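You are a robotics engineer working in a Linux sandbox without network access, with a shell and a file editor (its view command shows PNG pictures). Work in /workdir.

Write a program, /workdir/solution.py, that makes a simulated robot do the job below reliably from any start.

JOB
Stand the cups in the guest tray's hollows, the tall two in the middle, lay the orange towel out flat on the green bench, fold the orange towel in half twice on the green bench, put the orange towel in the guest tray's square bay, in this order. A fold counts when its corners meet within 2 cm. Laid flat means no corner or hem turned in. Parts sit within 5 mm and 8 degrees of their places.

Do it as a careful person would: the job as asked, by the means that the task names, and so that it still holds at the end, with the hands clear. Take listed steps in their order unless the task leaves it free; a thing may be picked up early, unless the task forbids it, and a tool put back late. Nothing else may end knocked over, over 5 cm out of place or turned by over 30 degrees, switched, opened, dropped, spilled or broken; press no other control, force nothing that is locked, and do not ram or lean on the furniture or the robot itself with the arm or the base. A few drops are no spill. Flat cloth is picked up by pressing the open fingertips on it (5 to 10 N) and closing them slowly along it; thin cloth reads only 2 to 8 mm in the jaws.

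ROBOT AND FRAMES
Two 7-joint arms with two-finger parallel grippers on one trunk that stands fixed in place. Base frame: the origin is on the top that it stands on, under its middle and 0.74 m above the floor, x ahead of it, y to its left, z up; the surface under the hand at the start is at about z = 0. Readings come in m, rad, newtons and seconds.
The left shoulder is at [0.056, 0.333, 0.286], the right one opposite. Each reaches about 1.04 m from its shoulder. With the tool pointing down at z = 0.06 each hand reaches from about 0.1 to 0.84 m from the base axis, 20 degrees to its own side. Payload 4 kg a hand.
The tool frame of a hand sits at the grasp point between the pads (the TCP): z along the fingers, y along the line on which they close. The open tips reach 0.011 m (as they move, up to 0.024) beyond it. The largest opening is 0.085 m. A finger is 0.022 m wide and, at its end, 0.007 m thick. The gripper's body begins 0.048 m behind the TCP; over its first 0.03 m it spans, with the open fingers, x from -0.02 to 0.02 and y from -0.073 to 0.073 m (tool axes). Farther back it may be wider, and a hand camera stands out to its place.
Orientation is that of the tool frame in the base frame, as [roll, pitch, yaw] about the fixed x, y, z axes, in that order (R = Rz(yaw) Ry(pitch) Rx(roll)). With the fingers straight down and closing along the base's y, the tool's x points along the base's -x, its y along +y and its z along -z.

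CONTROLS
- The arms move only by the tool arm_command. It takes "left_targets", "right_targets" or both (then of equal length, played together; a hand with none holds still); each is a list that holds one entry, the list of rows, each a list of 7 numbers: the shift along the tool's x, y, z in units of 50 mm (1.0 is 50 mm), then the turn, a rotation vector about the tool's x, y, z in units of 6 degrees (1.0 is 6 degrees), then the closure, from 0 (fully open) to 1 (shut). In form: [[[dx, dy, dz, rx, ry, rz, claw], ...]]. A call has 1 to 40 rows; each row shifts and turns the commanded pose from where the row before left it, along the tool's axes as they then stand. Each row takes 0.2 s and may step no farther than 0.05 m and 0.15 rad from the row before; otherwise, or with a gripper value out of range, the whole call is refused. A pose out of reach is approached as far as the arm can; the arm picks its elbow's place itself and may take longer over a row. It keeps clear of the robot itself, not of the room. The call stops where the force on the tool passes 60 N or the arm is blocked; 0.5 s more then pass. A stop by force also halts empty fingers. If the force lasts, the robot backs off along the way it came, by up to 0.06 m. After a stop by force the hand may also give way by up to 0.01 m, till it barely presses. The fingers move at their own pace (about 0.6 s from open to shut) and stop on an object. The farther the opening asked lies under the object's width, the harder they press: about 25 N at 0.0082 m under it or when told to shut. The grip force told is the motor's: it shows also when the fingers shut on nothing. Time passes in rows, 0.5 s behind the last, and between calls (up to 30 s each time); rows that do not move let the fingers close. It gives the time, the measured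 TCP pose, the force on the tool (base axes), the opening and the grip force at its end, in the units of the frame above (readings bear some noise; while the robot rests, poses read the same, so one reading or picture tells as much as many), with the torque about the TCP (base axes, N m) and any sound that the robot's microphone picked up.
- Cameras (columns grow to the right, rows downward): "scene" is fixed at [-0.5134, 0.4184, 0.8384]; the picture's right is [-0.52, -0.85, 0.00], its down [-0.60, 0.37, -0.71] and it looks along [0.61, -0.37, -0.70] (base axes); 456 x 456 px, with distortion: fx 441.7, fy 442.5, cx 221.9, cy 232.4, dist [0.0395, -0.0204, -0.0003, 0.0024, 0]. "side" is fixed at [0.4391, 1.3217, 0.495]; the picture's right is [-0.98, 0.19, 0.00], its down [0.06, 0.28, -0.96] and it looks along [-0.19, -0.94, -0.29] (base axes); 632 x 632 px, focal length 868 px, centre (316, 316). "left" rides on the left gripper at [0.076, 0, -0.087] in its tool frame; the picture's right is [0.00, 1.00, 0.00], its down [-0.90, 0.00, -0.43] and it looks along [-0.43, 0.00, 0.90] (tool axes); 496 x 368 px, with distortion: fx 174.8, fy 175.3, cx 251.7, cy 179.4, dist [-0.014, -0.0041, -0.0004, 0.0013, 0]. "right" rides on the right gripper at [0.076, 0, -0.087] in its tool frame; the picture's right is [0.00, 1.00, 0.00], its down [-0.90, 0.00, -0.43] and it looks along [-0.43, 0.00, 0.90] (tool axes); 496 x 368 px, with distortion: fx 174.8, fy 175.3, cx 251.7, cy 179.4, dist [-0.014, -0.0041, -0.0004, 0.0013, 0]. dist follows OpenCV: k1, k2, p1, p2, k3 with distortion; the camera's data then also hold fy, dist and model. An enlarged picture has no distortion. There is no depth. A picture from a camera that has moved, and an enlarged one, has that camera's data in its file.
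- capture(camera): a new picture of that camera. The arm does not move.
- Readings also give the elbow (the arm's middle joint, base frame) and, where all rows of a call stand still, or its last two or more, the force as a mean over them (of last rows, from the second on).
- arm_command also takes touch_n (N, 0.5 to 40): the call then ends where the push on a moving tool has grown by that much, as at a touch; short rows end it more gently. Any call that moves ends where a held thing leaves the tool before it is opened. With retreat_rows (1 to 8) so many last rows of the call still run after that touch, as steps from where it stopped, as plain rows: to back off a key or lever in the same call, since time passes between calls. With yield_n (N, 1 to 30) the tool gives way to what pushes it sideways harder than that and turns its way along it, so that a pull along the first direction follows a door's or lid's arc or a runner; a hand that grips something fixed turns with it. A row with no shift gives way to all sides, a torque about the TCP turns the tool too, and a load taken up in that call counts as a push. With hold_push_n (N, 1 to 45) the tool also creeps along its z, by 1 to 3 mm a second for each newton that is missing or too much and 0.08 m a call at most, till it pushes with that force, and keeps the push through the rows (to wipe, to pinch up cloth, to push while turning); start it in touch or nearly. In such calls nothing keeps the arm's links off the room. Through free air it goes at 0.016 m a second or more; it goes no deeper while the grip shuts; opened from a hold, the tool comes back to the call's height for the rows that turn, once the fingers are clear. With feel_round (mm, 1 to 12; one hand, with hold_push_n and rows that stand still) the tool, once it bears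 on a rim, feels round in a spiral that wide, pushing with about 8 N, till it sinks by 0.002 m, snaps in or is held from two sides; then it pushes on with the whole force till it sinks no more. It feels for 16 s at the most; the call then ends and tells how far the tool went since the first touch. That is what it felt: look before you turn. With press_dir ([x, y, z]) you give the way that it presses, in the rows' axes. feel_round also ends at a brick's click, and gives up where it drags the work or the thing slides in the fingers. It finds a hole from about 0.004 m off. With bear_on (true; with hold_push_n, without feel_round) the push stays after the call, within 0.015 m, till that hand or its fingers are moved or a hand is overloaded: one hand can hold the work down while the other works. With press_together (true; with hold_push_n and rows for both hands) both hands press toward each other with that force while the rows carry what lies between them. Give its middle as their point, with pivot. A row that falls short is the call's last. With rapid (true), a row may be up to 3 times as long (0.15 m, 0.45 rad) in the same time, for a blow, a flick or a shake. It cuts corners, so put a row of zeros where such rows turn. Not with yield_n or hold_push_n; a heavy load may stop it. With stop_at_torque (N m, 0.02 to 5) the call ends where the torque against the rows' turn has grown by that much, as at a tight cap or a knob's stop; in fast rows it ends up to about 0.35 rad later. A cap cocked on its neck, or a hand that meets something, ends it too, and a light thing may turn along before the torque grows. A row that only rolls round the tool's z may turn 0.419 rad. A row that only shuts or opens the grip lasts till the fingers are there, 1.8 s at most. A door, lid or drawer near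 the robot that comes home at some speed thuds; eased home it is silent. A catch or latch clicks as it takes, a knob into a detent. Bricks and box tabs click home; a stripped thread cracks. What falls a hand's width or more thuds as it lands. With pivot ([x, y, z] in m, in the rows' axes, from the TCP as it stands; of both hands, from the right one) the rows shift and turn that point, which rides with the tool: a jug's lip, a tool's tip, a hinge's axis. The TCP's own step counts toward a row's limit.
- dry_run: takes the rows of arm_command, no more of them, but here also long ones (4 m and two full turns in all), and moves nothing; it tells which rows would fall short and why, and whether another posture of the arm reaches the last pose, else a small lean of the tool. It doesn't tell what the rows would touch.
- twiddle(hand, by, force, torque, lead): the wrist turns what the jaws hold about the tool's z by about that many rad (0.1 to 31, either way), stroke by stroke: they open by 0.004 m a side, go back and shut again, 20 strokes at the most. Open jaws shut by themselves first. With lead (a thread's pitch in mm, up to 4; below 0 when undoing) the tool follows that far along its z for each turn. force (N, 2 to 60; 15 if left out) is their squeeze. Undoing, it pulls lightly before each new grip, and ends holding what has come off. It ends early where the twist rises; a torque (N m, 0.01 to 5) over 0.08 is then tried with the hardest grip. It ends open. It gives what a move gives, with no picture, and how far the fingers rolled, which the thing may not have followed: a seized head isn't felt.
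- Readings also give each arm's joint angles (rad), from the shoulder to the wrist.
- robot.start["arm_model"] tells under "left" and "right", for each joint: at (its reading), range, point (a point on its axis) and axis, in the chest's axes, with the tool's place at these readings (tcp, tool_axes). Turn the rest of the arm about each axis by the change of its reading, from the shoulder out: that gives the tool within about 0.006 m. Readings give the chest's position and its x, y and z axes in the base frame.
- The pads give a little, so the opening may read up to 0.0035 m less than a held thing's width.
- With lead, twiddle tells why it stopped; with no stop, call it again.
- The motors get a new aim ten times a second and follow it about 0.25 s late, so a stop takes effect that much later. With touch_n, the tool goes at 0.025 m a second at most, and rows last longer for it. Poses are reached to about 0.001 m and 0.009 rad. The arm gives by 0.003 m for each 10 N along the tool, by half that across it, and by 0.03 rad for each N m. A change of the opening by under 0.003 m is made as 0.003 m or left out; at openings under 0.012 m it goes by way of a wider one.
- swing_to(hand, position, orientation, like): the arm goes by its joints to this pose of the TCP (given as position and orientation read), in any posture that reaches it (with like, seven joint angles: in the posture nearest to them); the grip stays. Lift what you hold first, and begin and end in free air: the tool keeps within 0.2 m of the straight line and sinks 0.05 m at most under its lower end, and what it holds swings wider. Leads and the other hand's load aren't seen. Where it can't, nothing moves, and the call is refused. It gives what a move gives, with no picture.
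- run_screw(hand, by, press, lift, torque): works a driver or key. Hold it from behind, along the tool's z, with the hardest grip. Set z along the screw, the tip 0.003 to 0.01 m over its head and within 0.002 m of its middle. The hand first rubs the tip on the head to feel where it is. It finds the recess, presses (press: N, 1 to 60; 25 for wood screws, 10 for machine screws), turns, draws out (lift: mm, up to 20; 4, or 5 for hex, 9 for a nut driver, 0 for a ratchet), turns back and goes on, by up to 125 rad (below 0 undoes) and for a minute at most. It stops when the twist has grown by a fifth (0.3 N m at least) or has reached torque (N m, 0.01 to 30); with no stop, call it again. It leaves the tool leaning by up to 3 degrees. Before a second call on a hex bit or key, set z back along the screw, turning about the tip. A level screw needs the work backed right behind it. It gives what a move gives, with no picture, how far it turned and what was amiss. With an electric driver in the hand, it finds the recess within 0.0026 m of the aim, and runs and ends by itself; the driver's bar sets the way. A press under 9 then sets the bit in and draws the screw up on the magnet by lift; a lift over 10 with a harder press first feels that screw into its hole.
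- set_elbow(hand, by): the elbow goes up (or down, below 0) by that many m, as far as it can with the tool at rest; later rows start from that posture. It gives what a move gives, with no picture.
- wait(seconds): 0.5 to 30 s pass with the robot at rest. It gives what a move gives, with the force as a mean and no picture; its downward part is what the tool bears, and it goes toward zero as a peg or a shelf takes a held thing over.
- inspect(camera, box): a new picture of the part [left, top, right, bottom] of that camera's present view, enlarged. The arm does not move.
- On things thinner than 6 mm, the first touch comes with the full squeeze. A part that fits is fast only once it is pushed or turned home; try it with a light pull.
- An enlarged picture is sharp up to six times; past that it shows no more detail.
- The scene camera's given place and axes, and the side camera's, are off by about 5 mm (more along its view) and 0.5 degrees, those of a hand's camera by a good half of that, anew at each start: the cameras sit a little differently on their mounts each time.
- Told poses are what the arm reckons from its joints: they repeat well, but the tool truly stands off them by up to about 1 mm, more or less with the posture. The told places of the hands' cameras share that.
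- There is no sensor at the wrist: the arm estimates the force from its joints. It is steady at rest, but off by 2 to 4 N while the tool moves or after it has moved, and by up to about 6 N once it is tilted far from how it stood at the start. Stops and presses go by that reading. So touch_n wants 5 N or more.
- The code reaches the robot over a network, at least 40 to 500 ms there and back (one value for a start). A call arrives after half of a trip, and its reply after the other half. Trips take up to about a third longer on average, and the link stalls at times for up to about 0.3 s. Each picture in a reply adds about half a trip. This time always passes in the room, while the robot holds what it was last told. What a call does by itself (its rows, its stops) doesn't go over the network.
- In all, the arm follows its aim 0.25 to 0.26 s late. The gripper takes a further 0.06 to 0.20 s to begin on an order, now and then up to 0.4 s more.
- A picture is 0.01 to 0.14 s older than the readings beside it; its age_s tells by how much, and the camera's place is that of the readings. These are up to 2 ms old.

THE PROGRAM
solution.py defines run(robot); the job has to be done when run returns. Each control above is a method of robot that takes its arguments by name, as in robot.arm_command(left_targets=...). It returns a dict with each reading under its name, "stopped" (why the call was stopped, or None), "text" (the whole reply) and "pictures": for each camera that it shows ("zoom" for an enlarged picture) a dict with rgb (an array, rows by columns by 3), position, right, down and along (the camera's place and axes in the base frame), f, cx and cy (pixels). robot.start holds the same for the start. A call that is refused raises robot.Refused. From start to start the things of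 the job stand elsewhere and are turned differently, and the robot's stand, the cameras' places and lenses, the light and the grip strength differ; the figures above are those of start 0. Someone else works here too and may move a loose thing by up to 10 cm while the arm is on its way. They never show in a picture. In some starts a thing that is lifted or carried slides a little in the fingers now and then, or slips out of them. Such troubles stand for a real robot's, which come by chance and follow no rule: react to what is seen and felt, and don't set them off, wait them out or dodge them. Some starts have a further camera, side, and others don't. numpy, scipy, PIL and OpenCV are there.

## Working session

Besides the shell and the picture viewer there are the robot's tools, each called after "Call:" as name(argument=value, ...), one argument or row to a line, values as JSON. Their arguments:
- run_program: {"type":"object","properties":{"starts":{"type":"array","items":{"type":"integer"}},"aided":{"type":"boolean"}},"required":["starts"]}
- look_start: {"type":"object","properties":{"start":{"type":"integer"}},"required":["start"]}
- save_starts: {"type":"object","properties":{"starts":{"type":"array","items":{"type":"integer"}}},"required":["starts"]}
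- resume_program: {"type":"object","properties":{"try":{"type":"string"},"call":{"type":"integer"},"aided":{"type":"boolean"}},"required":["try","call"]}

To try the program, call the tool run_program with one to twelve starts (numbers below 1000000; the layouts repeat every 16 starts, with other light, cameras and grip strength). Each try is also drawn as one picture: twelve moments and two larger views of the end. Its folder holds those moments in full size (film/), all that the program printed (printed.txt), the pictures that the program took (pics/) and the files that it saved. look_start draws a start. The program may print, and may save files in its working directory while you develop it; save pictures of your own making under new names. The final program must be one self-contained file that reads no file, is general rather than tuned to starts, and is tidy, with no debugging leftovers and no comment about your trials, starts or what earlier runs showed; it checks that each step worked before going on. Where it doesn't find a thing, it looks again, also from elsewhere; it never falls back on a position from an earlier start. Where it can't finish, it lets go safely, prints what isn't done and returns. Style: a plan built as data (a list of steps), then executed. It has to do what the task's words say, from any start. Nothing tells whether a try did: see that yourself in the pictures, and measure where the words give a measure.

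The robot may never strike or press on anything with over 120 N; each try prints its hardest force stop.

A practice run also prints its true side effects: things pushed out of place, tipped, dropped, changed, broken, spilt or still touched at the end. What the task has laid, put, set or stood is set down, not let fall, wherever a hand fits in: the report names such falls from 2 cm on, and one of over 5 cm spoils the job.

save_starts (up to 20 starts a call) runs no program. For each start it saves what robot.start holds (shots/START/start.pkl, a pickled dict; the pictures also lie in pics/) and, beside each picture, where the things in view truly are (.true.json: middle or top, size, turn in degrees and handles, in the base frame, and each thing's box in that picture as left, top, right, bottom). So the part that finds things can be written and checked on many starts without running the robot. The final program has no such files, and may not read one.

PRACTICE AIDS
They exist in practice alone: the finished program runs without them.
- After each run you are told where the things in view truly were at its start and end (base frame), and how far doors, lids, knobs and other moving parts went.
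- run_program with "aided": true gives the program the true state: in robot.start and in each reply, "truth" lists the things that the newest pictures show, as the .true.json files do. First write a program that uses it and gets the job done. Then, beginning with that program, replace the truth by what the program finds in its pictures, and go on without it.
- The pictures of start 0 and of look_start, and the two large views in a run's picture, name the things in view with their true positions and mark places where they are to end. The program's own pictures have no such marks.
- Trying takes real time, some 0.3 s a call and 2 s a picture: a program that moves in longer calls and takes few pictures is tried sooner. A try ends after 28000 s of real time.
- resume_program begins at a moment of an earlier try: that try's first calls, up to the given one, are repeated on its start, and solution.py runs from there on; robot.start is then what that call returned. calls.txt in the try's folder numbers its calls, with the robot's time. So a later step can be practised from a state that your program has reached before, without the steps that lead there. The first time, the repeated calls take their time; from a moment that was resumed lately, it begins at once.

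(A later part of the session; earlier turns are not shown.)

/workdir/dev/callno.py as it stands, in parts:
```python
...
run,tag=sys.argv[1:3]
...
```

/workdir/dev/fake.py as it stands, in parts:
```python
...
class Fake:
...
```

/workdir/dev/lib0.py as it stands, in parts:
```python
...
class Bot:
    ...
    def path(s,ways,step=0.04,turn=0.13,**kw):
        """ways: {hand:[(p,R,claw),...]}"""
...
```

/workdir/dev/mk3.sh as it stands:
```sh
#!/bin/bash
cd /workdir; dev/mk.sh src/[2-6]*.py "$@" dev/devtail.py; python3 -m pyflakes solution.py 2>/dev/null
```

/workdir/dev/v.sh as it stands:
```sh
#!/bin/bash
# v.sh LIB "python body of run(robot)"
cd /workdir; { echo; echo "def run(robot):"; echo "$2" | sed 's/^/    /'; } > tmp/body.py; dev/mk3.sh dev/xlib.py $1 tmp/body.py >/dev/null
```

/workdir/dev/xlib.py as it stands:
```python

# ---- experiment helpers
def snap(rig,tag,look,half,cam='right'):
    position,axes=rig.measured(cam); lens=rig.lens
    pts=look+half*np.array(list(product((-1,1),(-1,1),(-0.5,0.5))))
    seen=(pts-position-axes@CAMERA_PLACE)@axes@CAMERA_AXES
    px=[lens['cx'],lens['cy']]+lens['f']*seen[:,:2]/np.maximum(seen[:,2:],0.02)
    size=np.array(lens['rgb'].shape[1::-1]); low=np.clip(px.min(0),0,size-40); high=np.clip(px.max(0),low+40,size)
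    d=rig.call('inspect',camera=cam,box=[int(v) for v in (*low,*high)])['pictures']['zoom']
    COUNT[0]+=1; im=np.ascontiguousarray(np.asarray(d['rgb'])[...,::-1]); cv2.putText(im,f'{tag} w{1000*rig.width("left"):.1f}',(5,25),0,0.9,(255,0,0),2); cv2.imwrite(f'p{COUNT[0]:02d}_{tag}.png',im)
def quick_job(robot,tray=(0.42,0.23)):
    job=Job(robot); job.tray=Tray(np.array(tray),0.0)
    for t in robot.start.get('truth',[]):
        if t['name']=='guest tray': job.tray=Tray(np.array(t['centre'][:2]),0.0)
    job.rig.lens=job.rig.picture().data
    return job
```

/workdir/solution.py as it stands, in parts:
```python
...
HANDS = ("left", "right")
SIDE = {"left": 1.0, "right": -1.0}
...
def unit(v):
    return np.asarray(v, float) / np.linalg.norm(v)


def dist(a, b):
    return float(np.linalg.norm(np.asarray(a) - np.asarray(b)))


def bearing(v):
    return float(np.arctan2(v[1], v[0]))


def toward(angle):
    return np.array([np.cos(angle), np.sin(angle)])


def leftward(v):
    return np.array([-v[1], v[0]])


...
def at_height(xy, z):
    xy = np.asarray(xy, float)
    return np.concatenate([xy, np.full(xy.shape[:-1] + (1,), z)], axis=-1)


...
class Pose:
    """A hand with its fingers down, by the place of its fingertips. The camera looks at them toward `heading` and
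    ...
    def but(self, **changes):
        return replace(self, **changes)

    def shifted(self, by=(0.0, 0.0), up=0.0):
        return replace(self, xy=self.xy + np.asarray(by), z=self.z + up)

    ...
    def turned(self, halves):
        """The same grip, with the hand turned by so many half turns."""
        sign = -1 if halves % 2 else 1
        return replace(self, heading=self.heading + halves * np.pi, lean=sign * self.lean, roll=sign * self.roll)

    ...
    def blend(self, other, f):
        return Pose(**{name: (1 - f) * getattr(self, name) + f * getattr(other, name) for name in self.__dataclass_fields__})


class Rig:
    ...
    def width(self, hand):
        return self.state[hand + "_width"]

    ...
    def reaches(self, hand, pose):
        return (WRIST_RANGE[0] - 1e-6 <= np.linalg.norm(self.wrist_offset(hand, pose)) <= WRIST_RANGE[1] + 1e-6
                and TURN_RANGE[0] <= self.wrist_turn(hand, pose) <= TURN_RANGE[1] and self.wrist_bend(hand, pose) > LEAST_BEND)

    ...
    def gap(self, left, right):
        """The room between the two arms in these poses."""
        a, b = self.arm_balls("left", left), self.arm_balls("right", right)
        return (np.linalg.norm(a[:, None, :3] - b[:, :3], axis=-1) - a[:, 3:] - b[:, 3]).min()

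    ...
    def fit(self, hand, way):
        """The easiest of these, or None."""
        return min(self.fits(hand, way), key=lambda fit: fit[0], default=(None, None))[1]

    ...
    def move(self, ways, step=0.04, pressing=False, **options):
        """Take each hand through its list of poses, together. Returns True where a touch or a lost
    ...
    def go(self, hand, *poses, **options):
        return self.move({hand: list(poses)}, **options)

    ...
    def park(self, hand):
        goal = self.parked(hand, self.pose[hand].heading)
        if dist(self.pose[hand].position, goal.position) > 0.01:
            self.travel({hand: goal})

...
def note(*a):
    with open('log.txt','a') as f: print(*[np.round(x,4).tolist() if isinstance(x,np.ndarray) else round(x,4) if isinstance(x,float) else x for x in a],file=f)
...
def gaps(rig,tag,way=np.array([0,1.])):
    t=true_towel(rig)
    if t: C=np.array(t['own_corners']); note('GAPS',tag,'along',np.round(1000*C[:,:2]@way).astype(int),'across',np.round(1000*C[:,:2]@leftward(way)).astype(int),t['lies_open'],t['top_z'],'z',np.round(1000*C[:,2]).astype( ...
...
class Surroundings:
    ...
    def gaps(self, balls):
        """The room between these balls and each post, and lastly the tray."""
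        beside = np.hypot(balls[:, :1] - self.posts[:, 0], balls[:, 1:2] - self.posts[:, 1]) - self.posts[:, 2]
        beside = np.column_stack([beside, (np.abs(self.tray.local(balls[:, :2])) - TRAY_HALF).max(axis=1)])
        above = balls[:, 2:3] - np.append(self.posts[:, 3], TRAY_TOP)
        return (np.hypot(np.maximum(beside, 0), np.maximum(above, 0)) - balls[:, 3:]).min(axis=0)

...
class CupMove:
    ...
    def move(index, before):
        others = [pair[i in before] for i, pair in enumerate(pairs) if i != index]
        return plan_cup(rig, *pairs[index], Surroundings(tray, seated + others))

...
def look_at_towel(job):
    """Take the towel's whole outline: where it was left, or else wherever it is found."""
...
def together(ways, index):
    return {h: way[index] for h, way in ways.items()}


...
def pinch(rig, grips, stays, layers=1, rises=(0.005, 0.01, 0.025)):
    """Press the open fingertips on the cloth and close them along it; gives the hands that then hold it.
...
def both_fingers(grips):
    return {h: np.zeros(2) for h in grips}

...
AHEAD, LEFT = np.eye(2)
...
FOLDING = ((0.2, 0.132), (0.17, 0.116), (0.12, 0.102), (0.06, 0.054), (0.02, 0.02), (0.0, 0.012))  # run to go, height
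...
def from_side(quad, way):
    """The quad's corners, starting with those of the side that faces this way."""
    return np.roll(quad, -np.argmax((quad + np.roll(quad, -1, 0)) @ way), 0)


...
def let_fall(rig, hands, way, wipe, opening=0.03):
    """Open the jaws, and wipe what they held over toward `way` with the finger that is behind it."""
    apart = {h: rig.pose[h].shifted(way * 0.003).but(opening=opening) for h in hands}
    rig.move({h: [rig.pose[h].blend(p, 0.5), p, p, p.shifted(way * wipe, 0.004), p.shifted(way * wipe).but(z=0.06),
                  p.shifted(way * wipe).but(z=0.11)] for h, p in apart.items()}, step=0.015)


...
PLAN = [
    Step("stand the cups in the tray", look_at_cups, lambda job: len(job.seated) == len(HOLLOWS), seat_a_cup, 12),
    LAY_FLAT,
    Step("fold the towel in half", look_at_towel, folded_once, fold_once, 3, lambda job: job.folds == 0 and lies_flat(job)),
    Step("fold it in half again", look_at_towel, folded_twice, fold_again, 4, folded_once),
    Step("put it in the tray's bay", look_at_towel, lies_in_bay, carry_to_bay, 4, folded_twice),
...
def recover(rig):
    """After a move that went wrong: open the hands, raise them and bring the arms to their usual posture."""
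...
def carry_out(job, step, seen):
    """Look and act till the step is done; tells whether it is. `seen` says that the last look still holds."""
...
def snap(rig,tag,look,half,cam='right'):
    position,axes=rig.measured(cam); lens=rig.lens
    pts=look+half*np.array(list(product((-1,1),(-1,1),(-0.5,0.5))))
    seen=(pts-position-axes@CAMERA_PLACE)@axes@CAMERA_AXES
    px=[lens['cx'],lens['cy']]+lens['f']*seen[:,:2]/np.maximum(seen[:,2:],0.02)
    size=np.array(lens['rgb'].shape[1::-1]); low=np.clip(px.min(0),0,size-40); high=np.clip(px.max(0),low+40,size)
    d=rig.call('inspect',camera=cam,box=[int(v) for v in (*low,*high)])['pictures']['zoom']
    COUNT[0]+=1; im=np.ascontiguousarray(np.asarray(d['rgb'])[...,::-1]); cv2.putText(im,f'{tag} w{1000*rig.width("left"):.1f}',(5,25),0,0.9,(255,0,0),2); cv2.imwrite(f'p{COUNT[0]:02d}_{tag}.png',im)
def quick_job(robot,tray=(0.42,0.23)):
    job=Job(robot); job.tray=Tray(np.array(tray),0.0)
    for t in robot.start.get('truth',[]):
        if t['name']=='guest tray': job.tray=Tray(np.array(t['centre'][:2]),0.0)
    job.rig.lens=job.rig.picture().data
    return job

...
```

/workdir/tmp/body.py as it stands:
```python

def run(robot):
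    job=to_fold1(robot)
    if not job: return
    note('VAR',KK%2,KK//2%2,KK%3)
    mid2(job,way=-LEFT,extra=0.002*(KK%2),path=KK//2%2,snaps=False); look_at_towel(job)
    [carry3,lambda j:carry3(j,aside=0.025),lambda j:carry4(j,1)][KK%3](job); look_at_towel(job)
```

```bash
cd /workdir && cat src/30_outline.py src/45_spread.py; cat dev/callno.py dev/fake.py
```

```text
# ---------------------------------------------------------------- seeing the towel

TOWEL_SIDE = 0.275


class Outline:
    """The towel's outline on a top view, counter-clockwise in steps of 2 mm."""

    def __init__(self, view, mask):
        self.view, self.mask = view, mask
        self.area = mask.sum() * view.cell ** 2
        self.centre = view.grid[mask].mean(axis=0)
        self.whole = not (ndimage.binary_dilation(mask, iterations=3) & ~ndimage.binary_erosion(view.seen)).any()
        contours, _ = cv2.findContours(mask.astype(np.uint8), cv2.RETR_EXTERNAL, cv2.CHAIN_APPROX_NONE)
        line = view.place(max(contours, key=len)[:, 0, ::-1])
        if cv2.contourArea(line.astype(np.float32), True) < 0:
            line = line[::-1]
        line = ndimage.gaussian_filter1d(line, 1.0, axis=0, mode="wrap")
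        line = np.vstack([line, line[:1]])
        run = np.concatenate([[0], np.cumsum(np.linalg.norm(np.diff(line, axis=0), axis=1))])
        self.line = np.stack([np.interp(np.arange(0, run[-1], 0.002), run, line[:, k]) for k in (0, 1)], axis=1)

    def angles(self, steps):
        """The inner angle at each point of the outline, between the points so many steps before and after."""
        ahead, behind = np.roll(self.line, -steps, 0) - self.line, np.roll(self.line, steps, 0) - self.line
        return (np.arctan2(behind[:, 1], behind[:, 0]) - np.arctan2(ahead[:, 1], ahead[:, 0])) % (2 * np.pi)

    def tips(self):
        """Indices of the points where the outline comes to a tip."""
        angle = (self.angles(7) + self.angles(14)) / 2
        sharpest = ndimage.minimum_filter1d(angle, 21, mode="wrap")
        return np.flatnonzero((angle == sharpest) & (angle < np.radians(140)))

    def inward(self, index):
        near = self.line[np.arange(index - 16, index + 17) % len(self.line)]
        return unit(near.mean(axis=0) - self.line[index])

    def stretch(self, first, last):
        return self.line[np.arange(first, first + (last - first) % len(self.line) + 1) % len(self.line)]

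    @cached_property
    def quad(self):
        return fit_quad(self.line)

    @cached_property
    def corners(self):
        """The points of the outline that are nearest to the quad's corners."""
        return self.line[np.linalg.norm(self.line[:, None] - self.quad, axis=-1).argmin(axis=0)]

    @property
    def sides(self):
        return np.linalg.norm(np.roll(self.corners, -1, 0) - self.corners, axis=1)

    @property
    def lacks(self):
        """For each corner of the quad, how far short of it the cloth ends."""
        return np.linalg.norm(self.corners - self.quad, axis=1)

    @property
    def bluntness(self):
        """The same, with more added where the cloth does not come to a square tip, as where a corner is turned in."""
        near = np.linalg.norm(self.line - self.corners[:, None], axis=-1) < 0.012
        return self.lacks + 0.03 * (np.where(near, self.angles(8), np.pi).min(axis=1) - np.radians(100))

    def cover(self, points):
        """The share of each row of points that lies on cloth."""
        return self.view.value(self.mask, points).mean(axis=-1)


def find_towel(view, tray):
    """The outline of the largest orange patch on the bench or the tray, or None. The wood is near that colour, so over
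    the tray only a full orange counts."""
    strong = opened((view.red > 0.45) & (view.yellow > 0.1) & view.seen, max(1, round(0.004 / view.cell)))
    weak = (view.red > 0.24) & (view.yellow > -0.05) & view.seen
    wood = tray.covers(view.grid, 0.012)
    weak &= ~wood | (ndimage.binary_dilation(strong, disc(max(1, round(0.003 / view.cell)))) & (view.red > 0.42))
    ground = wood | (np.abs(view.red - view.yellow) < 0.12) & (np.abs(view.red) < 0.12)
    labels, count = ndimage.label(opened(weak, 1))
    seeds = np.bincount(labels[strong], minlength=count + 1)[1:] * view.cell ** 2
    for label in 1 + np.argsort(-seeds)[:np.sum(seeds > 0.003)]:
        mask = ndimage.binary_fill_holes(labels == label)
        round_it = (cv2.dilate(np.uint8(mask), disc(round(0.015 / view.cell))) > 0) & ~mask & view.seen
        if ground[round_it].mean() > 0.4:
            return Outline(view, mask)
    return None


TOWEL_VANTAGES = ((0.42, -0.12), (0.4, 0.15), (0.35, -0.35), (0.25, -0.05), (0.45, 0.4))


def towel_from(job, spot, half, z):
    """The towel's outline in an enlarged picture round this spot, or None."""
    job.rig.look_from(np.array([min(spot[0] + 0.02, 0.5), max(spot[1], -0.15)]), 0.33, 0.7)
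    picture = job.rig.close_up(square(spot, half, 0.0))
    towel = find_towel(TopView(picture, spot, half + 0.03, z), job.tray)
    if towel and towel.area < 0.035 and not job.folds:
        return find_towel(TopView(picture, spot, half + 0.03, 0.012), job.tray)
    return towel


def look_at_towel(job):
    """Take the towel's whole outline: where it was left, or else wherever it is found."""
    z = 0.002 + 0.002 * job.folds
    for spot, half in [job.towel_left] * bool(job.towel_left) + [(np.array(spot), 0.32) for spot in TOWEL_VANTAGES]:
        towel = towel_from(job, spot, half, z)
        for _ in range(2):
            if towel and (half > 0.25 or not towel.whole):
                half = 0.2
                towel = towel_from(job, towel.centre, half, z)
        if towel and towel.whole:
            job.towel, job.towel_left = towel, (towel.centre, 0.2)
            seen_towel(job)  # DEV
            return
    raise Trouble("the towel is nowhere to be seen")


def rank_edges(outline):
    """Pairs of tips, likeliest first, that may be the two ends of one hem."""
    tips, angle = outline.tips(), outline.angles(14)
    ranked = []
    for first, last in permutations(tips, 2):
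        a, b = outline.line[first], outline.line[last]
        between, span = outline.stretch(first, last), dist(a, b)
        if span < 0.15 or 0.002 * len(between) > 1.6 * span:
            continue
        inward = (between - a) @ leftward(unit(b - a))
        crooked = 0.5 * np.abs(inward).mean() + 2.5 * np.maximum(inward, 0).mean()
        blunt = sum(max(0.0, angle[i] - np.radians(95)) for i in (first, last))
        misfit = max(0.4 * (TOWEL_SIDE - span), 2 * (span - TOWEL_SIDE - 0.008), 0)
        ranked.append((crooked + 0.03 * blunt + misfit, first, last))
    return sorted(ranked)


def fit_quad(line):
    """The four corners, counter-clockwise, where straight lines along an outline's four sides meet."""
    corners = cv2.boxPoints(cv2.minAreaRect((1000 * line).astype(np.float32))).astype(float) / 1000
    if cv2.contourArea(corners.astype(np.float32), True) < 0:
        corners = corners[::-1]
    for band in (0.03, 0.012, 0.006):
        sides = []
        for a, b in zip(corners, np.roll(corners, -1, 0)):
            along = (line - a) @ unit(b - a) / dist(a, b)
            near = line[(along > 0.12) & (along < 0.88) & (np.abs((line - a) @ leftward(unit(b - a))) < band)]
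            if len(near) < 10:
                near = np.array([a, b])
            dx, dy, x, y = cv2.fitLine((1000 * near).astype(np.float32), cv2.DIST_L1, 0, 0.01, 0.001).ravel()
            sides.append([-dy, dx, (dx * y - dy * x) / 1000])
        sides = np.array(sides, float)
        corners = np.array([np.linalg.lstsq(sides[[k - 1, k], :2], sides[[k - 1, k], 2], rcond=None)[0] for k in range(4)])
    return corners

# ---------------------------------------------------------------- laying the towel flat

PINCH = 0.035                        # opening of the jaws for a pinch of one layer
HANG = 0.305                         # height from which the towel hangs free by an edge
HANG_BY_CORNER = 0.41
LAYING = ((0.0, 0.275), (0.02, 0.254), (0.085, 0.236), (0.135, 0.19), (0.28, 0.043), (0.29, 0.03))  # run, height
LANDING = ((0.0, 0.0, 0.02), (-0.004, 0.012, 0.002), (0.04, 0.0, 0.002))  # onward, inward, height


def spots_near(outline, index, heading):
    """Grips near a tip of the outline that have cloth under and between both fingers, with their costs."""
    pad = np.array(list(product((-0.009, -0.003, 0.003, 0.009), (PINCH / 2 + 0.002, PINCH / 2 + 0.008))))
    between = np.array(list(product((-0.009, 0, 0.009), np.linspace(-PINCH / 2, PINCH / 2, 7))))
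    offsets = 0.003 * np.array(list(product(range(-18, 19), repeat=2)))
    places = outline.line[index] + offsets[np.argsort(np.linalg.norm(offsets, axis=1))]
    spots = []
    for turn in np.radians(range(-75, 76, 15)):
        axes = np.array([toward(heading + turn), leftward(toward(heading + turn))])
        covered = [outline.cover(places[:, None] + part @ axes) for part in (between, pad, -pad)]
        good = places[(covered[0] > 0.95) & (covered[1] > 0.7) & (covered[2] > 0.7)]
        spots += [(dist(place, outline.line[index]) + 0.006 * abs(turn), Pose(place, 0.0, heading + turn, PINCH))
                  for place in good[:41:40]]
    return sorted(spots, key=lambda spot: spot[0])


@dataclass
class Edge:
    """An edge of the towel to lift it by: the outline's points at its ends, by hand."""
    outline: Outline
    ends: dict
    inward: np.ndarray
    clean: bool

    @property
    def middle(self):
        return self.outline.line[list(self.ends.values())].mean(axis=0)

    @property
    def along(self):
        return unit(self.outline.line[self.ends["left"]] - self.outline.line[self.ends["right"]])

    @property
    def heading(self):
        return bearing(self.along) - np.pi / 2

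    @property
    def onward(self):
        """Whether the edge gets laid away from the robot (1) or toward it (-1), so that the same face stays up."""
        return -np.sign(self.inward @ toward(self.heading))

    def spots(self, hand):
        if not self.clean:
            return spots_near(self.outline, self.ends[hand], self.heading)
        end, along = self.outline.line[self.ends[hand]], -SIDE[hand] * self.along
        return [(deeper, Pose(end + (0.025 + deeper) * along + (0.012 + deeper / 2) * self.inward, 0.0, self.heading, PINCH))
                for deeper in (0.0, 0.009, 0.018)]

    def way(self, hand, grip, centre):
        """The poses of one hand: pinch, turn the edge square to the robot, hang, lay down."""
        half = dist(*self.outline.line[list(self.ends.values())]) / 2 - 0.04
        start = centre - [0.2 if self.onward > 0 else -0.165, 0]
        across = leftward(toward(grip.heading))
        shut = grip.shifted(-SIDE[hand] * np.sign(across @ self.along) * across * self.clean * PINCH / 2).but(opening=0.0)
        turning = [Pose((1 - f) * self.middle + f * start + SIDE[hand] * half * leftward(toward((1 - f) * self.heading)),
                        0.11 + f * (HANG - 0.11), grip.heading - f * self.heading, 0.0, (1 - f) * grip.lean)
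                   for f in np.linspace(0, 1, 4)]
        return [grip, shut] + turning + [turning[-1].shifted([self.onward * run, 0]).but(z=z) for run, z in LAYING]


@dataclass
class Laid:
    """What the hands know of the edge that they laid down last."""
    middle: np.ndarray
    onward: float
    trusted: bool                    # it was a single hem, and laying it once more is worth a try

    def is_same(self, edge):
        return dist(edge.middle, self.middle) < 0.06


def likely_edges(outline, laid):
    """The outline's edges, those first that most likely are one hem from corner to corner."""
    edges = []
    for cost, first, last in rank_edges(outline):
        a, b = outline.line[first], outline.line[last]
        ends = dict(zip(("right", "left"), sorted((first, last), key=lambda i: bearing(outline.line[i] + [0.1, 0]))))
        edge = Edge(outline, ends, leftward(unit(b - a)), cost < 0.012 and dist(a, b) > 0.25)
        if laid and laid.is_same(edge):
            cost += -0.01 if laid.trusted else 0.04
        edges.append((cost + 0.003 * edge.clean * abs(edge.heading), edge))
    return [edge for _, edge in sorted(edges, key=lambda pair: pair[0])]


def held_apart(ways, span):
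    """These ways, with the hands so far apart from the lift on."""
    middles = [(p.xy + q.xy) / 2 for p, q in zip(*ways.values())]
    return {h: way[:2] + [p.but(xy=m + span / 2 * unit(p.xy - m)) for p, m in zip(way[2:], middles[2:])] for h, way in ways.items()}


def plan_spread(rig, edge, centre, allowed):
    """The cheapest pair of ways for this edge that keeps the arms apart, or None."""
    choices = {h: [] for h in HANDS}
    for h in HANDS:
        spots = [spot for spot in edge.spots(h) if allowed(spot[1])][:10]
        for (cost, grip), lean in product(spots, (0, 0.12, -0.12, 0.24, -0.24)):
            choices[h] += [(cost + 0.04 * effort, way) for effort, way in rig.fits(h, edge.way(h, grip.but(lean=lean), centre))]
    slack = 0.006 if edge.clean else 0.0
    return rig.easiest_pair(choices, lambda ways: held_apart(ways, dist(ways["left"][1].xy, ways["right"][1].xy) + slack))


def spread(job, edge, ways):
    """Lift the towel by both ends of an edge, draw that edge taut and lay the towel down, dragging it out."""
    rig, grips = job.rig, together(ways, 0)
    holding = pinch(rig, grips, inner_fingers(grips) if edge.clean else both_fingers(HANDS))
    if len(holding) < 2:
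        job.missed += [grips[h].xy for h in HANDS if h not in holding]
        return smooth_out(rig, {h: 0.04 for h in HANDS}, inner_fingers(grips))
    hem = edge.clean and max(rig.width(h) for h in HANDS) < 2.3 * LAYER
    job.towel_left = job.work, 0.2
    again = job.laid is not None and job.laid.is_same(edge)
    job.missed, job.laid = [], Laid((ways["left"][-1].xy + ways["right"][-1].xy) / 2, edge.onward, hem and not again)
    rig.move({h: way[2:6] for h, way in ways.items()}, step=0.035)
    show(rig, 'hang')  # DEV
    if not edge.clean and all(holds(rig, h) for h in HANDS):
        rig.move({h: way[5:6] for h, way in held_apart(ways, 0.29).items()}, step=0.003, touch_n=6)
        ways = held_apart(ways, dist(rig.pose["left"].xy, rig.pose["right"].xy) - 0.002)
        note('SPAN', dist(rig.pose["left"].xy, rig.pose["right"].xy))  # DEV
    holding = [h for h in HANDS if holds(rig, h)]
    if len(holding) == 2:
        rig.move({h: way[6:] for h, way in ways.items()}, step=0.025)
        rig.move({h: [way[-1].shifted([edge.onward * onward, -SIDE[h] * inward]).but(z=z) for onward, inward, z in LANDING]
                  for h, way in ways.items()}, step=0.008)
        smooth_out(rig, {h: PINCH for h in HANDS}, inner_fingers(rig.pose))
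    elif holding:
        job.laid = None
        rig.park(OTHER[holding[0]])
        rig.go(holding[0], *held_apart(ways, 0.001)[holding[0]][6:], step=0.025)
        smooth_out(rig, {holding[0]: PINCH}, both_fingers(holding))


def hang_out(job, tips):
    """Lift the towel by its top layer at one of these tips, so that it falls open, and lay it down at length."""
    rig, towel = job.rig, job.towel
    start = job.work - [0.23, 0]
    for index, hand in product(tips, ("right", "left")):
        outward = -towel.inward(index)
        spots = [spot for _, spot in spots_near(towel, index, bearing(outward) + np.pi / 2) if job.allows(spot)]
        if not spots:
            continue
        grip = spots[0].but(opening=PINCH - 0.004)
        shut = grip.but(opening=0.0)
        hanging = shut.but(xy=start, z=HANG_BY_CORNER, heading=grip.heading - wrap(bearing(outward)))
        laying = ((0.02, 0.36), (0.08, 0.32), (0.36, 0.016), (0.38, 0.006))
        way = rig.fit(hand, [grip, shut.but(z=0.2), shut.blend(hanging, 0.5).but(xy=job.work, z=0.36), hanging]
                      + [hanging.shifted([run, 0]).but(z=z) for run, z in laying])
        if way:
            break
    else:
        raise Trouble("no hand gets to a corner of the towel")
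    if pinch(rig, {hand: way[0]}, both_fingers([hand])):
        job.missed, job.laid, job.open_corner, job.towel_left = [], None, None, (job.work, 0.22)
        rig.go(hand, *way[1:], step=0.03)
    else:
        job.missed.append(grip.xy)
    smooth_out(rig, {hand: PINCH}, both_fingers([hand]))


def lies_flat(job):
    """Whether the towel shows its full square. The more it has been handled, the more waviness is let pass."""
    towel, slack = job.towel, min(max(job.passes - 4, 0) / 5, 1.0)
    return (towel.area > 0.0728 - 0.002 * slack and towel.bluntness.max() < 0.013 + 0.003 * slack
            and towel.sides.min() > 0.26 - 0.008 * slack)


def flatten(job):
    """One go at the towel: spread it by an edge or, where that gets no further, let it fall open from a corner."""
    towel, job.folds = job.towel, 0
    job.passes += 1
    job.idle = 0 if towel.area > min(job.most_seen + 0.003, 0.07) else job.idle + 1
    job.most_seen = max(job.most_seen, towel.area)
    if towel.area > 0.024 or job.open_corner is None:
        for edge in likely_edges(towel, job.laid) if job.idle < 3 or job.missed else []:
            ways = plan_spread(job.rig, edge, job.work, job.allows)
            if ways:
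                job.open_corner = None
                seen_plan(job, edge, ways)  # DEV
                return spread(job, edge, ways)
    sharpness = towel.angles(14) if job.open_corner is None else np.linalg.norm(towel.line - job.open_corner, axis=1)
    job.most_seen = 0.0
    note('HANGOUT')  # DEV
    hang_out(job, sorted(towel.tips(), key=lambda index: sharpness[index]))
import sys,glob
run,tag=sys.argv[1:3]
for d in sorted(glob.glob(f'/workdir/runs/{run}_start*'),key=lambda d:int(d.split('start')[1])):
    t=None; out=[]; calls=[l.split() for l in open(d+'/calls.txt') if l[0].isdigit()]
    for l in open(d+'/log.txt'):
        if l.startswith('  t'): t=float(l.split()[1])
        if l.startswith('TOWEL '+tag+' '): out.append(next((f'{c[0]}({c[1]}s)' for c in calls if float(c[1])>t and c[3]=='inspect'),None))
    print(d.split('/')[-1],out)
"""A kinematics-free stand-in for the robot, to catch plain bugs before a run."""
import pickle,numpy as np,sys,os,json
from scipy.spatial.transform import Rotation as R
class Refused(Exception): pass
class Fake:
    Refused=Refused
    def __init__(s,k,views=()):
        s.start=pickle.load(open(f'/workdir/shots/{k}/start.pkl','rb')); s.st={k:v for k,v in s.start.items() if k!='pictures'}; s.views=list(views); s.t=0
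    def reply(s,**k): return {**s.st,'stopped':None,'text':'','t':round(s.t,1),'pictures':{},**k}
    def arm_command(s,left_targets=None,right_targets=None,**o):
        if left_targets and right_targets: assert len(left_targets[0])==len(right_targets[0])
        for h,T in(('left',left_targets),('right',right_targets)):
            if not T: continue
            assert 1<=len(T[0])<=40
            p=np.array(s.st[h+'_position']); A=R.from_euler('xyz',s.st[h+'_orientation'])
            for n,r in enumerate(T[0]):
                if o.get('touch_n') and n>4: break
                assert np.linalg.norm(r[:3])<=1.0 and np.linalg.norm(r[3:6])*np.radians(6)<=0.15,(r,)
                p=p+A.apply(np.array(r[:3])*0.05); y0=A.as_euler('ZYX')[0]; A=A*R.from_rotvec(np.radians(6)*np.array(r[3:6]))
            s.st[h+'_position']=p.tolist(); s.st[h+'_orientation']=A.as_euler('xyz').tolist(); s.st[h+'_width']=max(0.085*(1-r[6]),0.009); q=list(s.st[h+'_joint angles']); q[4]=0
            sd=1 if h=='left' else -1; hd=np.arctan2(*(-A.as_matrix()[1::-1,0])); q[6]=np.pi-(sd*(hd-np.arctan2(p[1]-0.33*sd,p[0]-0.06)))%(2*np.pi); s.st[h+'_joint angles']=q
        s.t+=0.2*len((left_targets or right_targets)[0])+0.5
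        return s.reply(stopped='touch' if o.get('touch_n') else None)
    def set_elbow(s,**k): return s.reply()
    def wait(s,**k): return s.reply()
    def swing_to(s,hand,position,orientation,like): s.st[hand+'_position']=position; s.st[hand+'_orientation']=orientation; s.st[hand+'_joint angles']=like; return s.reply()
    def capture(s,camera): return s.reply(pictures={camera:s.start['pictures'][camera]})
    def inspect(s,camera,box):
        d=pickle.load(open(s.views.pop(0),'rb'))
        if d.get('truth'): s.st['truth']=[d['truth']]
        return s.reply(pictures={'zoom':d})
```

```bash
cd /workdir && python3 dev/callno.py 038 s && cat > dev/x7.py <<'E'

def own(rig,tag,z=None,half=0.05,hand='left'):
    p=rig.pose[hand]; snap(rig,tag,at_height(p.xy,p.z+0.005 if z is None else z),half,hand)
def on_tip(tip,z,heading,roll,opening):
    out=-leftward(toward(heading))*np.sign(roll)
    return Pose(tip-out*opening/2*np.cos(roll),z+opening/2*abs(np.sin(roll)),heading,opening,0.0,roll)
def flat_job(robot):
    job=quick_job(robot); job.towel_left=(job.work,0.2); look_at_towel(job); return job
def to_flat(robot):
    job=quick_job(robot); recover(job.rig)
    if carry_out(job,replace(PLAN[1],tries=6),False) or job.towel.area>0.07: return job
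def knife(job,roll=45,gape=0.03,reach=0.08,bite=0.02,zt=0.0065,pinch_w=0.036,snaps=True,shift=(-0.04,-0.03),rend=0,zend=0.014,short=0.004,pin=False):
    rig,way=job.rig,-AHEAD; r=np.radians(roll)
    a,b,c,d=from_side(job.towel.quad,-LEFT); ends={"right":(a+b)/2,"left":(c+d)/2}; line=unit(ends["left"]-ends["right"]); half=dist(*ends.values())/2
    crease,ways=job.work+0.065*way+shift,{}
    for h in HANDS:
        grip=Pose(ends[h]-SIDE[h]*0.02*line+0.002*way,0.0,bearing(line),pinch_w)
        last=Pose(crease+SIDE[h]*(half-0.02)*LEFT,0.0,np.pi/2,0.0)
        laying=[last.shifted(-way*run).but(z=z) for run,z in FOLDING]
        ways[h]=[grip,grip.but(opening=0.0).blend(laying[0],0.3).but(z=0.08)]+laying
    ways['left']=[p.turned(2 if 0 else 1) for p in ways['left']]; ways['right']=rig.fit('right',ways['right'])
    note('WAY',together(ways,0),[rig.reaches('left',p) for p in ways['left']],rig.gap(ways['left'][0],ways['right'][0]))
    if len(pinch(rig,together(ways,0),both_fingers(HANDS)))<2: return False
    rig.move({h:p[1:3] for h,p in ways.items()},step=0.025)
    rig.move({h:p[3:] for h,p in ways.items()},step=0.02); gaps(rig,'1')
    let_fall(rig,['right'],way,0.035); rig.park('right'); snaps and own(rig,'held')
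    tip=ways['left'][-1].xy; H=3*np.pi/2; hem=crease[1]+half
    rig.go('left',on_tip(tip,zt+0.003,H-0.3,r*0.5,0),on_tip(tip,zt,H-0.6,r*0.9,0),step=0.02); snaps and own(rig,'rolled')
    tip2=np.array([tip[0]+0.008,hem-bite])
    rig.go('left',*[on_tip(tip,zt,H-0.6,r,o) for o in (gape/2,gape,gape)],*[on_tip(tip+f*(tip2-tip),zt,H-0.6-f*(np.pi/2-0.6),r,gape) for f in np.linspace(0.2,1,5)],step=0.02); gaps(rig,'swung'); snaps and own(rig,'swung')
    edge=tip[0]-pinch_w/2; tip3=np.array([edge+reach,hem-bite])
    rig.go('left',on_tip(tip3,zt,np.pi,r,gape),step=0.006); gaps(rig,'slid'); snaps and own(rig,'slid')
    rig.go('left',*[on_tip(tip3,zt,np.pi,r,gape*f) for f in (0.75,0.5,0.25,0,0,0)]); note('HELD',[rig.width('left')]); gaps(rig,'shut'); snaps and own(rig,'shut')
    start=rig.pose['left']; end=Pose(np.array([tip3[0],crease[1]-half+bite+short]),zend,np.pi,0.0,roll=-np.radians(rend))
    arc=[start.blend(end,(1-np.cos(t))/2).shifted(up=0.085*np.sin(t)) for t in np.linspace(0,np.pi,17)]
    note('REACH',[rig.reaches('left',p) for p in arc])
    rig.go('left',*arc[1:9],step=0.02); gaps(rig,'up'); snaps and own(rig,'up',0.07,0.08)
    rig.go('left',*arc[9:],step=0.02); gaps(rig,'laid'); snaps and own(rig,'laid',half=0.07)
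    let_fall(rig,['left'],-LEFT,0.03); gaps(rig,'free'); snaps and snap(rig,'free',at_height(end.xy+0.05*LEFT,0.01),0.09,'left')
    job.folds=2; job.towel_left=(np.array([edge+0.07,crease[1]-0.07]),0.14); return True
E
dev/v.sh dev/x7.py "job=flat_job(robot)
knife(job) and look_at_towel(job)"
cat > dev/fk5.py <<'E'
import sys,os,glob; sys.path[:0]=['/workdir','/workdir/dev']; os.chdir('/workdir/tmp')
import solution as S,fake,numpy as np
open('log.txt','w').close()
S.snap=lambda *a,**k:None
vs=sorted(glob.glob('/workdir/runs/038_start3/v*_s.pkl'))[-1:]*3
S.run(fake.Fake(3,vs)); print(''.join(l[:260]+'\n' if len(l)>260 else l for l in open('log.txt') if not l.startswith('  t')))
E
python3 dev/fk5.py
```

```text
038_start0 ['7(13.7s)', '15(43.1s)', '27(91.3s)', '38(124.2s)']
038_start1 ['7(13.4s)', '19(64.7s)', '31(109.5s)', '39(136.2s)', '51(178.4s)', '62(211.2s)']
038_start2 ['7(19.9s)', '17(51.9s)', '29(94.4s)', '41(134.8s)', '50(170.0s)', '58(196.8s)', '70(226.1s)']
038_start3 ['7(19.5s)', '20(66.8s)', '31(98.0s)']
038_start4 ['19(45.8s)', '19(45.8s)', '40(104.0s)']
038_start5 ['7(12.8s)', '15(45.0s)', '27(91.9s)', '38(123.3s)', '49(155.1s)', '60(190.3s)', '71(226.2s)']
038_start6 ['7(12.4s)', '19(51.8s)', '41(114.2s)']
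038_start7 ['8(14.4s)', '20(58.8s)', '31(88.1s)']
038_start8 ['7(12.6s)', '19(59.8s)', '30(91.6s)', '42(135.8s)', '59(192.7s)', '71(234.6s)', '81(277.2s)']
038_start10 ['19(57.4s)', '30(87.2s)', '30(87.2s)']
038_start11 ['7(21.3s)', '19(59.4s)', '30(92.2s)']
038_start12 ['7(14.7s)', '15(47.5s)', '27(97.6s)', '38(133.3s)']
TOWEL s [[0.251, 0.058, 0.001], [0.252, -0.217, 0.001], [0.521, -0.223, 0.001], [0.519, 0.047, 0.003]] 0.98 0.01
AREA 0.0747 [0.2683, 0.2647, 0.2682, 0.2722] [0.0036, 0.0055, 0.0045, 0.0013] 0.98
WAY {'left': Pose(xy=array([0.38400001, 0.03493025]), z=0.0, heading=4.712388979629817, opening=0.036, lean=-0.0, roll=-0.0), 'right': Pose(xy=array([ 0.38400001, -0.19801704]), z=0.0, heading=-1.5707963275497692, opening=0.036, lean=np.float64(0.0), roll=-0.0
HELD [0.009, 0.009]
TOWEL pinched [[0.251, 0.058, 0.001], [0.252, -0.217, 0.001], [0.521, -0.223, 0.001], [0.519, 0.047, 0.003]] 0.98 0.01
GAPS 1 along [58, -217, -223, 47] across [-251, -252, -521, -519] 0.98 0.01 z [1, 1, 1, 3]
GAPS swung along [58, -217, -223, 47] across [-251, -252, -521, -519] 0.98 0.01 z [1, 1, 1, 3]
GAPS slid along [58, -217, -223, 47] across [-251, -252, -521, -519] 0.98 0.01 z [1, 1, 1, 3]
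HELD [0.009]
GAPS shut along [58, -217, -223, 47] across [-251, -252, -521, -519] 0.98 0.01 z [1, 1, 1, 3]
REACH [np.False_, np.False_, np.False_, np.False_, np.False_, np.False_, np.True_, np.True_, np.True_, np.True_, np.True_, np.True_, np.True_, np.True_, np.True_, np.True_, np.True_]
GAPS up along [58, -217, -223, 47] across [-251, -252, -521, -519] 0.98 0.01 z [1, 1, 1, 3]
GAPS laid along [58, -217, -223, 47] across [-251, -252, -521, -519] 0.98 0.01 z [1, 1, 1, 3]
GAPS free along [58, -217, -223, 47] across [-251, -252, -521, -519] 0.98 0.01 z [1, 1, 1, 3]
TOWEL fold2 [[0.251, 0.058, 0.001], [0.252, -0.217, 0.001], [0.521, -0.223, 0.001], [0.519, 0.047, 0.003]] 0.98 0.01
GAPS 2 along [58, -217, -223, 47] across [-251, -252, -521, -519] 0.98 0.01 z [1, 1, 1, 3]
SIZE [275, 270, 266, 270] [3, 2, 3, 4]
```

```bash
cd /workdir && python3 - <<'E'
s=open('dev/x7.py').read()
s=s.replace("rig,way=job.rig,-AHEAD","rig,way=job.rig,AHEAD").replace("shift=(-0.04,-0.03)","shift=(-0.04,-0.03)")
s=s.replace("ways['left']=[p.turned(2 if 0 else 1) for p in ways['left']]; ","")
s=s.replace("H=3*np.pi/2","H=np.pi/2").replace("H-0.3","H+0.3").replace("H-0.6-f*","H+0.6+f*").replace("H-0.6","H+0.6").replace("tip[0]+0.008","tip[0]-0.008")
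s=s.replace("edge=tip[0]-pinch_w/2; tip3=np.array([edge+reach,","edge=tip[0]+pinch_w/2; tip3=np.array([edge-reach,").replace("np.array([edge+0.07,","np.array([edge-0.07,")
open('dev/x7.py','w').write(s)
E
dev/v.sh dev/x7.py "job=flat_job(robot)
knife(job) and look_at_towel(job)"; python3 dev/fk5.py | grep -E "WAY|REACH|Error|Trace" | cut -c1-300; grep -n "onward" src/*.py | head -30
```

```text
WAY {'left': Pose(xy=array([0.38800001, 0.03493025]), z=0.0, heading=1.570796326040024, opening=0.036, lean=0.0, roll=0.0), 'right': Pose(xy=array([ 0.38800001, -0.19801704]), z=0.0, heading=-1.5707963275497692, opening=0.036, lean=np.float64(0.0), roll=-0.0)}
REACH [np.False_, np.False_, np.False_, np.False_, np.False_, np.False_, np.True_, np.True_, np.True_, np.True_, np.True_, np.True_, np.True_, np.True_, np.True_, np.True_, np.True_]
src/45_spread.py:8:LANDING = ((0.0, 0.0, 0.02), (-0.004, 0.012, 0.002), (0.04, 0.0, 0.002))  # onward, inward, height
src/45_spread.py:48:    def onward(self):
src/45_spread.py:62:        start = centre - [0.2 if self.onward > 0 else -0.165, 0]
src/45_spread.py:68:        return [grip, shut] + turning + [turning[-1].shifted([self.onward * run, 0]).but(z=z) for run, z in LAYING]
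src/45_spread.py:75:    onward: float
src/45_spread.py:122:    job.missed, job.laid = [], Laid((ways["left"][-1].xy + ways["right"][-1].xy) / 2, edge.onward, hem and not again)
src/45_spread.py:132:        rig.move({h: [way[-1].shifted([edge.onward * onward, -SIDE[h] * inward]).but(z=z) for onward, inward, z in LANDING]
src/50_fold.py:45:    rig, way = job.rig, AHEAD * (job.laid.onward if job.laid else -1)
src/50_fold.py:69:    aside = job.laid.onward * (0.014 + shift)
src/50_fold.py:80:    job.folds, job.open_corner = 2, c if job.laid.onward > 0 else d
```

Call:
resume_program(
  try="038_start3",
  call=31,
  aided=true,
)

```text
start 3: the program ran to its end; ended at 160 s after 28 calls; force stops 0; side effects: none; picture: runs/039_start3/film.png
truly, at the start (base frame, m): low tasting cup middle [0.157, 0.306, 0.014], turned 104.0 degrees; tall aroma cup middle [0.23, 0.166, 0.025], turned 24.0 degrees; tall aroma cup middle [0.235, 0.059, 0.025], turned -28.0 degrees; low tasting cup middle [0.072, 0.091, 0.014], turned -93.0 degrees; orange towel middle [0.428, -0.257, 0.017], its own corners [[0.43, -0.169, 0.003], [0.402, -0.239, 0.001], [0.343, -0.33, 0.004], [0.536, -0.221, 0.013]], 25% lying open; green bench top [0.345, -0.195, 0.0], turned -90.0 degrees; guest tray's square bay top [0.452, 0.23, 0.006], turned -90.0 degrees; guest tray middle [0.42, 0.23, 0.009], turned -90.0 degrees; red tape gun middle [0.253, 0.552, 0.029], turned 5.0 degrees; leaflet middle [0.603, 0.775, 0.133], turned -90.0 degrees
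truly, at the end (base frame, m): low tasting cup middle [0.157, 0.306, 0.014], turned 104.0 degrees; tall aroma cup middle [0.23, 0.166, 0.025], turned 24.0 degrees; tall aroma cup middle [0.235, 0.061, 0.025], turned -23.0 degrees; low tasting cup middle [0.072, 0.091, 0.014], turned -93.0 degrees; orange towel middle [0.397, -0.158, 0.008], its own corners [[0.345, -0.265, 0.001], [0.34, -0.233, 0.002], [0.348, -0.238, 0.001], [0.316, -0.081, 0.001]], 33% lying open; green bench top [0.345, -0.195, 0.0], turned -90.0 degrees; guest tray's square bay top [0.452, 0.23, 0.006], turned -90.0 degrees; folded teal t-shirt middle [0.33, -0.61, 0.031], turned -89.0 degrees; folded teal t-shirt middle [0.34, -0.606, 0.01], turned -91.0 degrees; teal t-shirt middle [0.629, -0.624, 0.032], its own corners (two of the hem, then the upper outer ends) [[0.611, -0.685, 0.007], [0.606, -0.625, 0.006], [0.609, -0.542, 0.006], [0.662, -0.693, 0.006]], the middle of its top edge [0.649, -0.57, 0.011], 22% lying open; bamboo basket middle [0.62, -0.63, 0.03], turned -90.0 degrees
```

```bash
cd /workdir && grep -vE "^  t|^TOWEL" runs/039_start3/log.txt | cut -c1-200; python3 dev/rs.py 3 500 039; grep "^  t" runs/039_start3/log.txt | tail -14 | cut -c1-150
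```

```text
AREA 0.0746 [0.2675, 0.2646, 0.268, 0.2731] [0.0033, 0.0052, 0.0041, 0.0021] 0.98
WAY {'left': Pose(xy=array([0.38800001, 0.03491307]), z=0.0, heading=1.570796326025294, opening=0.036, lean=0.0, roll=0.0), 'right': Pose(xy=array([ 0.38800001, -0.19794407]), z=0.0, heading=-1.570796
HELD [0.002, 0.002]
GAPS 1 along [28, -247, -251, 22] across [-330, -332, -339, -342] 0.5 0.025 z [2, 2, 1, 2]
GAPS swung along [31, -238, -242, 25] across [-347, -338, -344, -367] 0.49 0.027 z [1, 2, 1, 1]
GAPS slid along [26, -238, -242, 22] across [-341, -338, -344, -357] 0.49 0.027 z [1, 2, 1, 3]
HELD [0.0076]
GAPS shut along [37, -234, -238, 28] across [-342, -341, -347, -361] 0.48 0.02 z [2, 2, 1, 2]
REACH [np.False_, np.False_, np.False_, np.False_, np.False_, np.False_, np.True_, np.True_, np.True_, np.True_, np.True_, np.True_, np.True_, np.True_, np.True_, np.True_, np.True_]
GAPS up along [-69, -233, -238, 32] across [-352, -341, -348, -355] 0.4 0.115 z [94, 2, 1, 5]
GAPS laid along [-242, -233, -238, -68] across [-339, -341, -348, -324] 0.3 0.04 z [33, 2, 2, 1]
GAPS free along [-265, -233, -238, -81] across [-345, -340, -348, -316] 0.33 0.036 z [1, 2, 1, 1]
GAPS 2 along [-265, -233, -238, -81] across [-345, -340, -348, -316] 0.33 0.036 z [1, 2, 1, 1]
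SIZE [160, 235, 146, 107] [4, 12, 0, 2]
039_start3 H2.0/2.0 1=13(z25) swung=21(z27) slid=17(z27) H7.6 shut=21(z20) up=135(z115) laid=166(z40) free=154(z36) 2=154(z36) [27,3,0 184,-29,0 32,-5,1]
  t 109.7 arm | l [0.3887,0.0343,0.0241] F[-0.5,-1.3,9.0] w0.036 g0.6 ez0.60 q[0.8,0.7,0.1,1.9,-0.1,0.6,0.9] | r [0.3886,-0.1982,0.0247] F[-1.4,-0.3,1
  t 118.5 arm | l [0.3888,0.0347,0.047] F[0.3,-0.8,1.4] w0.002 g44.4 ez0.61 q[0.8,0.7,0.1,1.9,-0.1,0.6,0.9] | r [0.3889,-0.1982,0.0476] F[-0.6,-0.6,-1
  t 120.8 arm | l [0.2545,0.0063,0.1564] F[2.4,-2.0,2.0] w0.002 g44.2 ez0.68 q[1.1,0.4,0.1,2.0,-0.0,0.8,0.6] | r [0.2549,-0.2262,0.1549] F[0.9,-1.2,-0
  t 124.3 arm | l [0.4553,0.0067,0.0356] F[0.7,-0.6,2.3] w0.002 g43.5 ez0.58 q[0.7,0.8,0.1,1.6,-0.1,0.7,0.9] | r [0.4562,-0.2269,0.0358] F[-3.0,0.7,0.
  t 127.6 arm | l [0.455,0.0063,0.0355] F[0.5,-0.3,2.5] w0.002 g44.2 ez0.58 q[0.7,0.8,0.1,1.6,-0.1,0.7,0.9] | r [0.493,-0.2262,0.1342] F[-1.6,-0.3,-1.
  t 130.7 arm | l [0.455,0.0063,0.0355] F[0.4,-0.4,2.7] w0.002 g43.5 ez0.58 q[0.7,0.8,0.1,1.6,-0.1,0.7,0.9] | r [0.3798,-0.48,0.232] F[-1.0,1.3,1.3] w
  t 133.4 arm | l [0.4684,0.0143,0.0247] F[3.2,0.3,4.1] w0.002 g43.9 ez0.47 q[0.3,1.1,-0.1,1.2,-0.5,1.3,0.9] | r [0.3801,-0.4797,0.2318] F[-1.0,1.4,1.
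  t 137.0 arm | l [0.4469,0.0123,0.0338] F[2.5,0.4,3.7] w0.03 g0.1 ez0.54 q[-0.0,0.9,-0.4,2.0,-1.4,0.5,1.2] | r [0.3801,-0.4798,0.2318] F[-1.0,1.3,1.4
  t 139.7 arm | l [0.3928,0.0121,0.0332] F[2.5,0.9,3.1] w0.03 g0.2 ez0.54 q[-0.0,0.9,-0.4,2.2,-1.8,0.4,1.6] | r [0.3801,-0.4798,0.2318] F[-1.0,1.4,1.4
  t 141.9 arm | l [0.3928,0.0226,0.0236] F[3.1,-1.0,6.7] w0.0076 g13.8 ez0.54 q[-0.1,0.9,-0.4,2.2,-1.8,0.4,1.6] | r [0.3801,-0.4798,0.2318] F[-1.0,1.4
  t 145.5 arm | l [0.3933,-0.0984,0.117] F[1.8,1.1,2.0] w0.0076 g13.3 ez0.63 q[0.8,0.6,0.1,1.8,-0.7,0.6,-0.2] | r [0.3801,-0.4798,0.2318] F[-1.0,1.4,1
  t 148.9 arm | l [0.3929,-0.2226,0.038] F[1.4,1.0,2.8] w0.0024 g43.5 ez0.49 q[1.2,1.1,0.4,1.0,-0.4,1.1,-0.8] | r [0.3801,-0.4798,0.2319] F[-1.0,1.4,1
  t 152.4 arm | l [0.3929,-0.2552,0.133] F[2.1,0.7,2.5] w0.0304 g0.0 ez0.49 q[1.2,1.0,0.4,0.7,-0.4,1.4,-0.9] | r [0.3801,-0.4798,0.2318] F[-1.0,1.4,1.
  t 159.8 arm | l [0.4233,-0.1504,0.3409] F[1.0,0.4,1.7] w0.0832 g0.1 ez0.58 q[0.9,0.8,-0.2,0.6,0.1,1.8,2.4] | r [0.3801,-0.4797,0.2318] F[-1.0,1.5,1.
```

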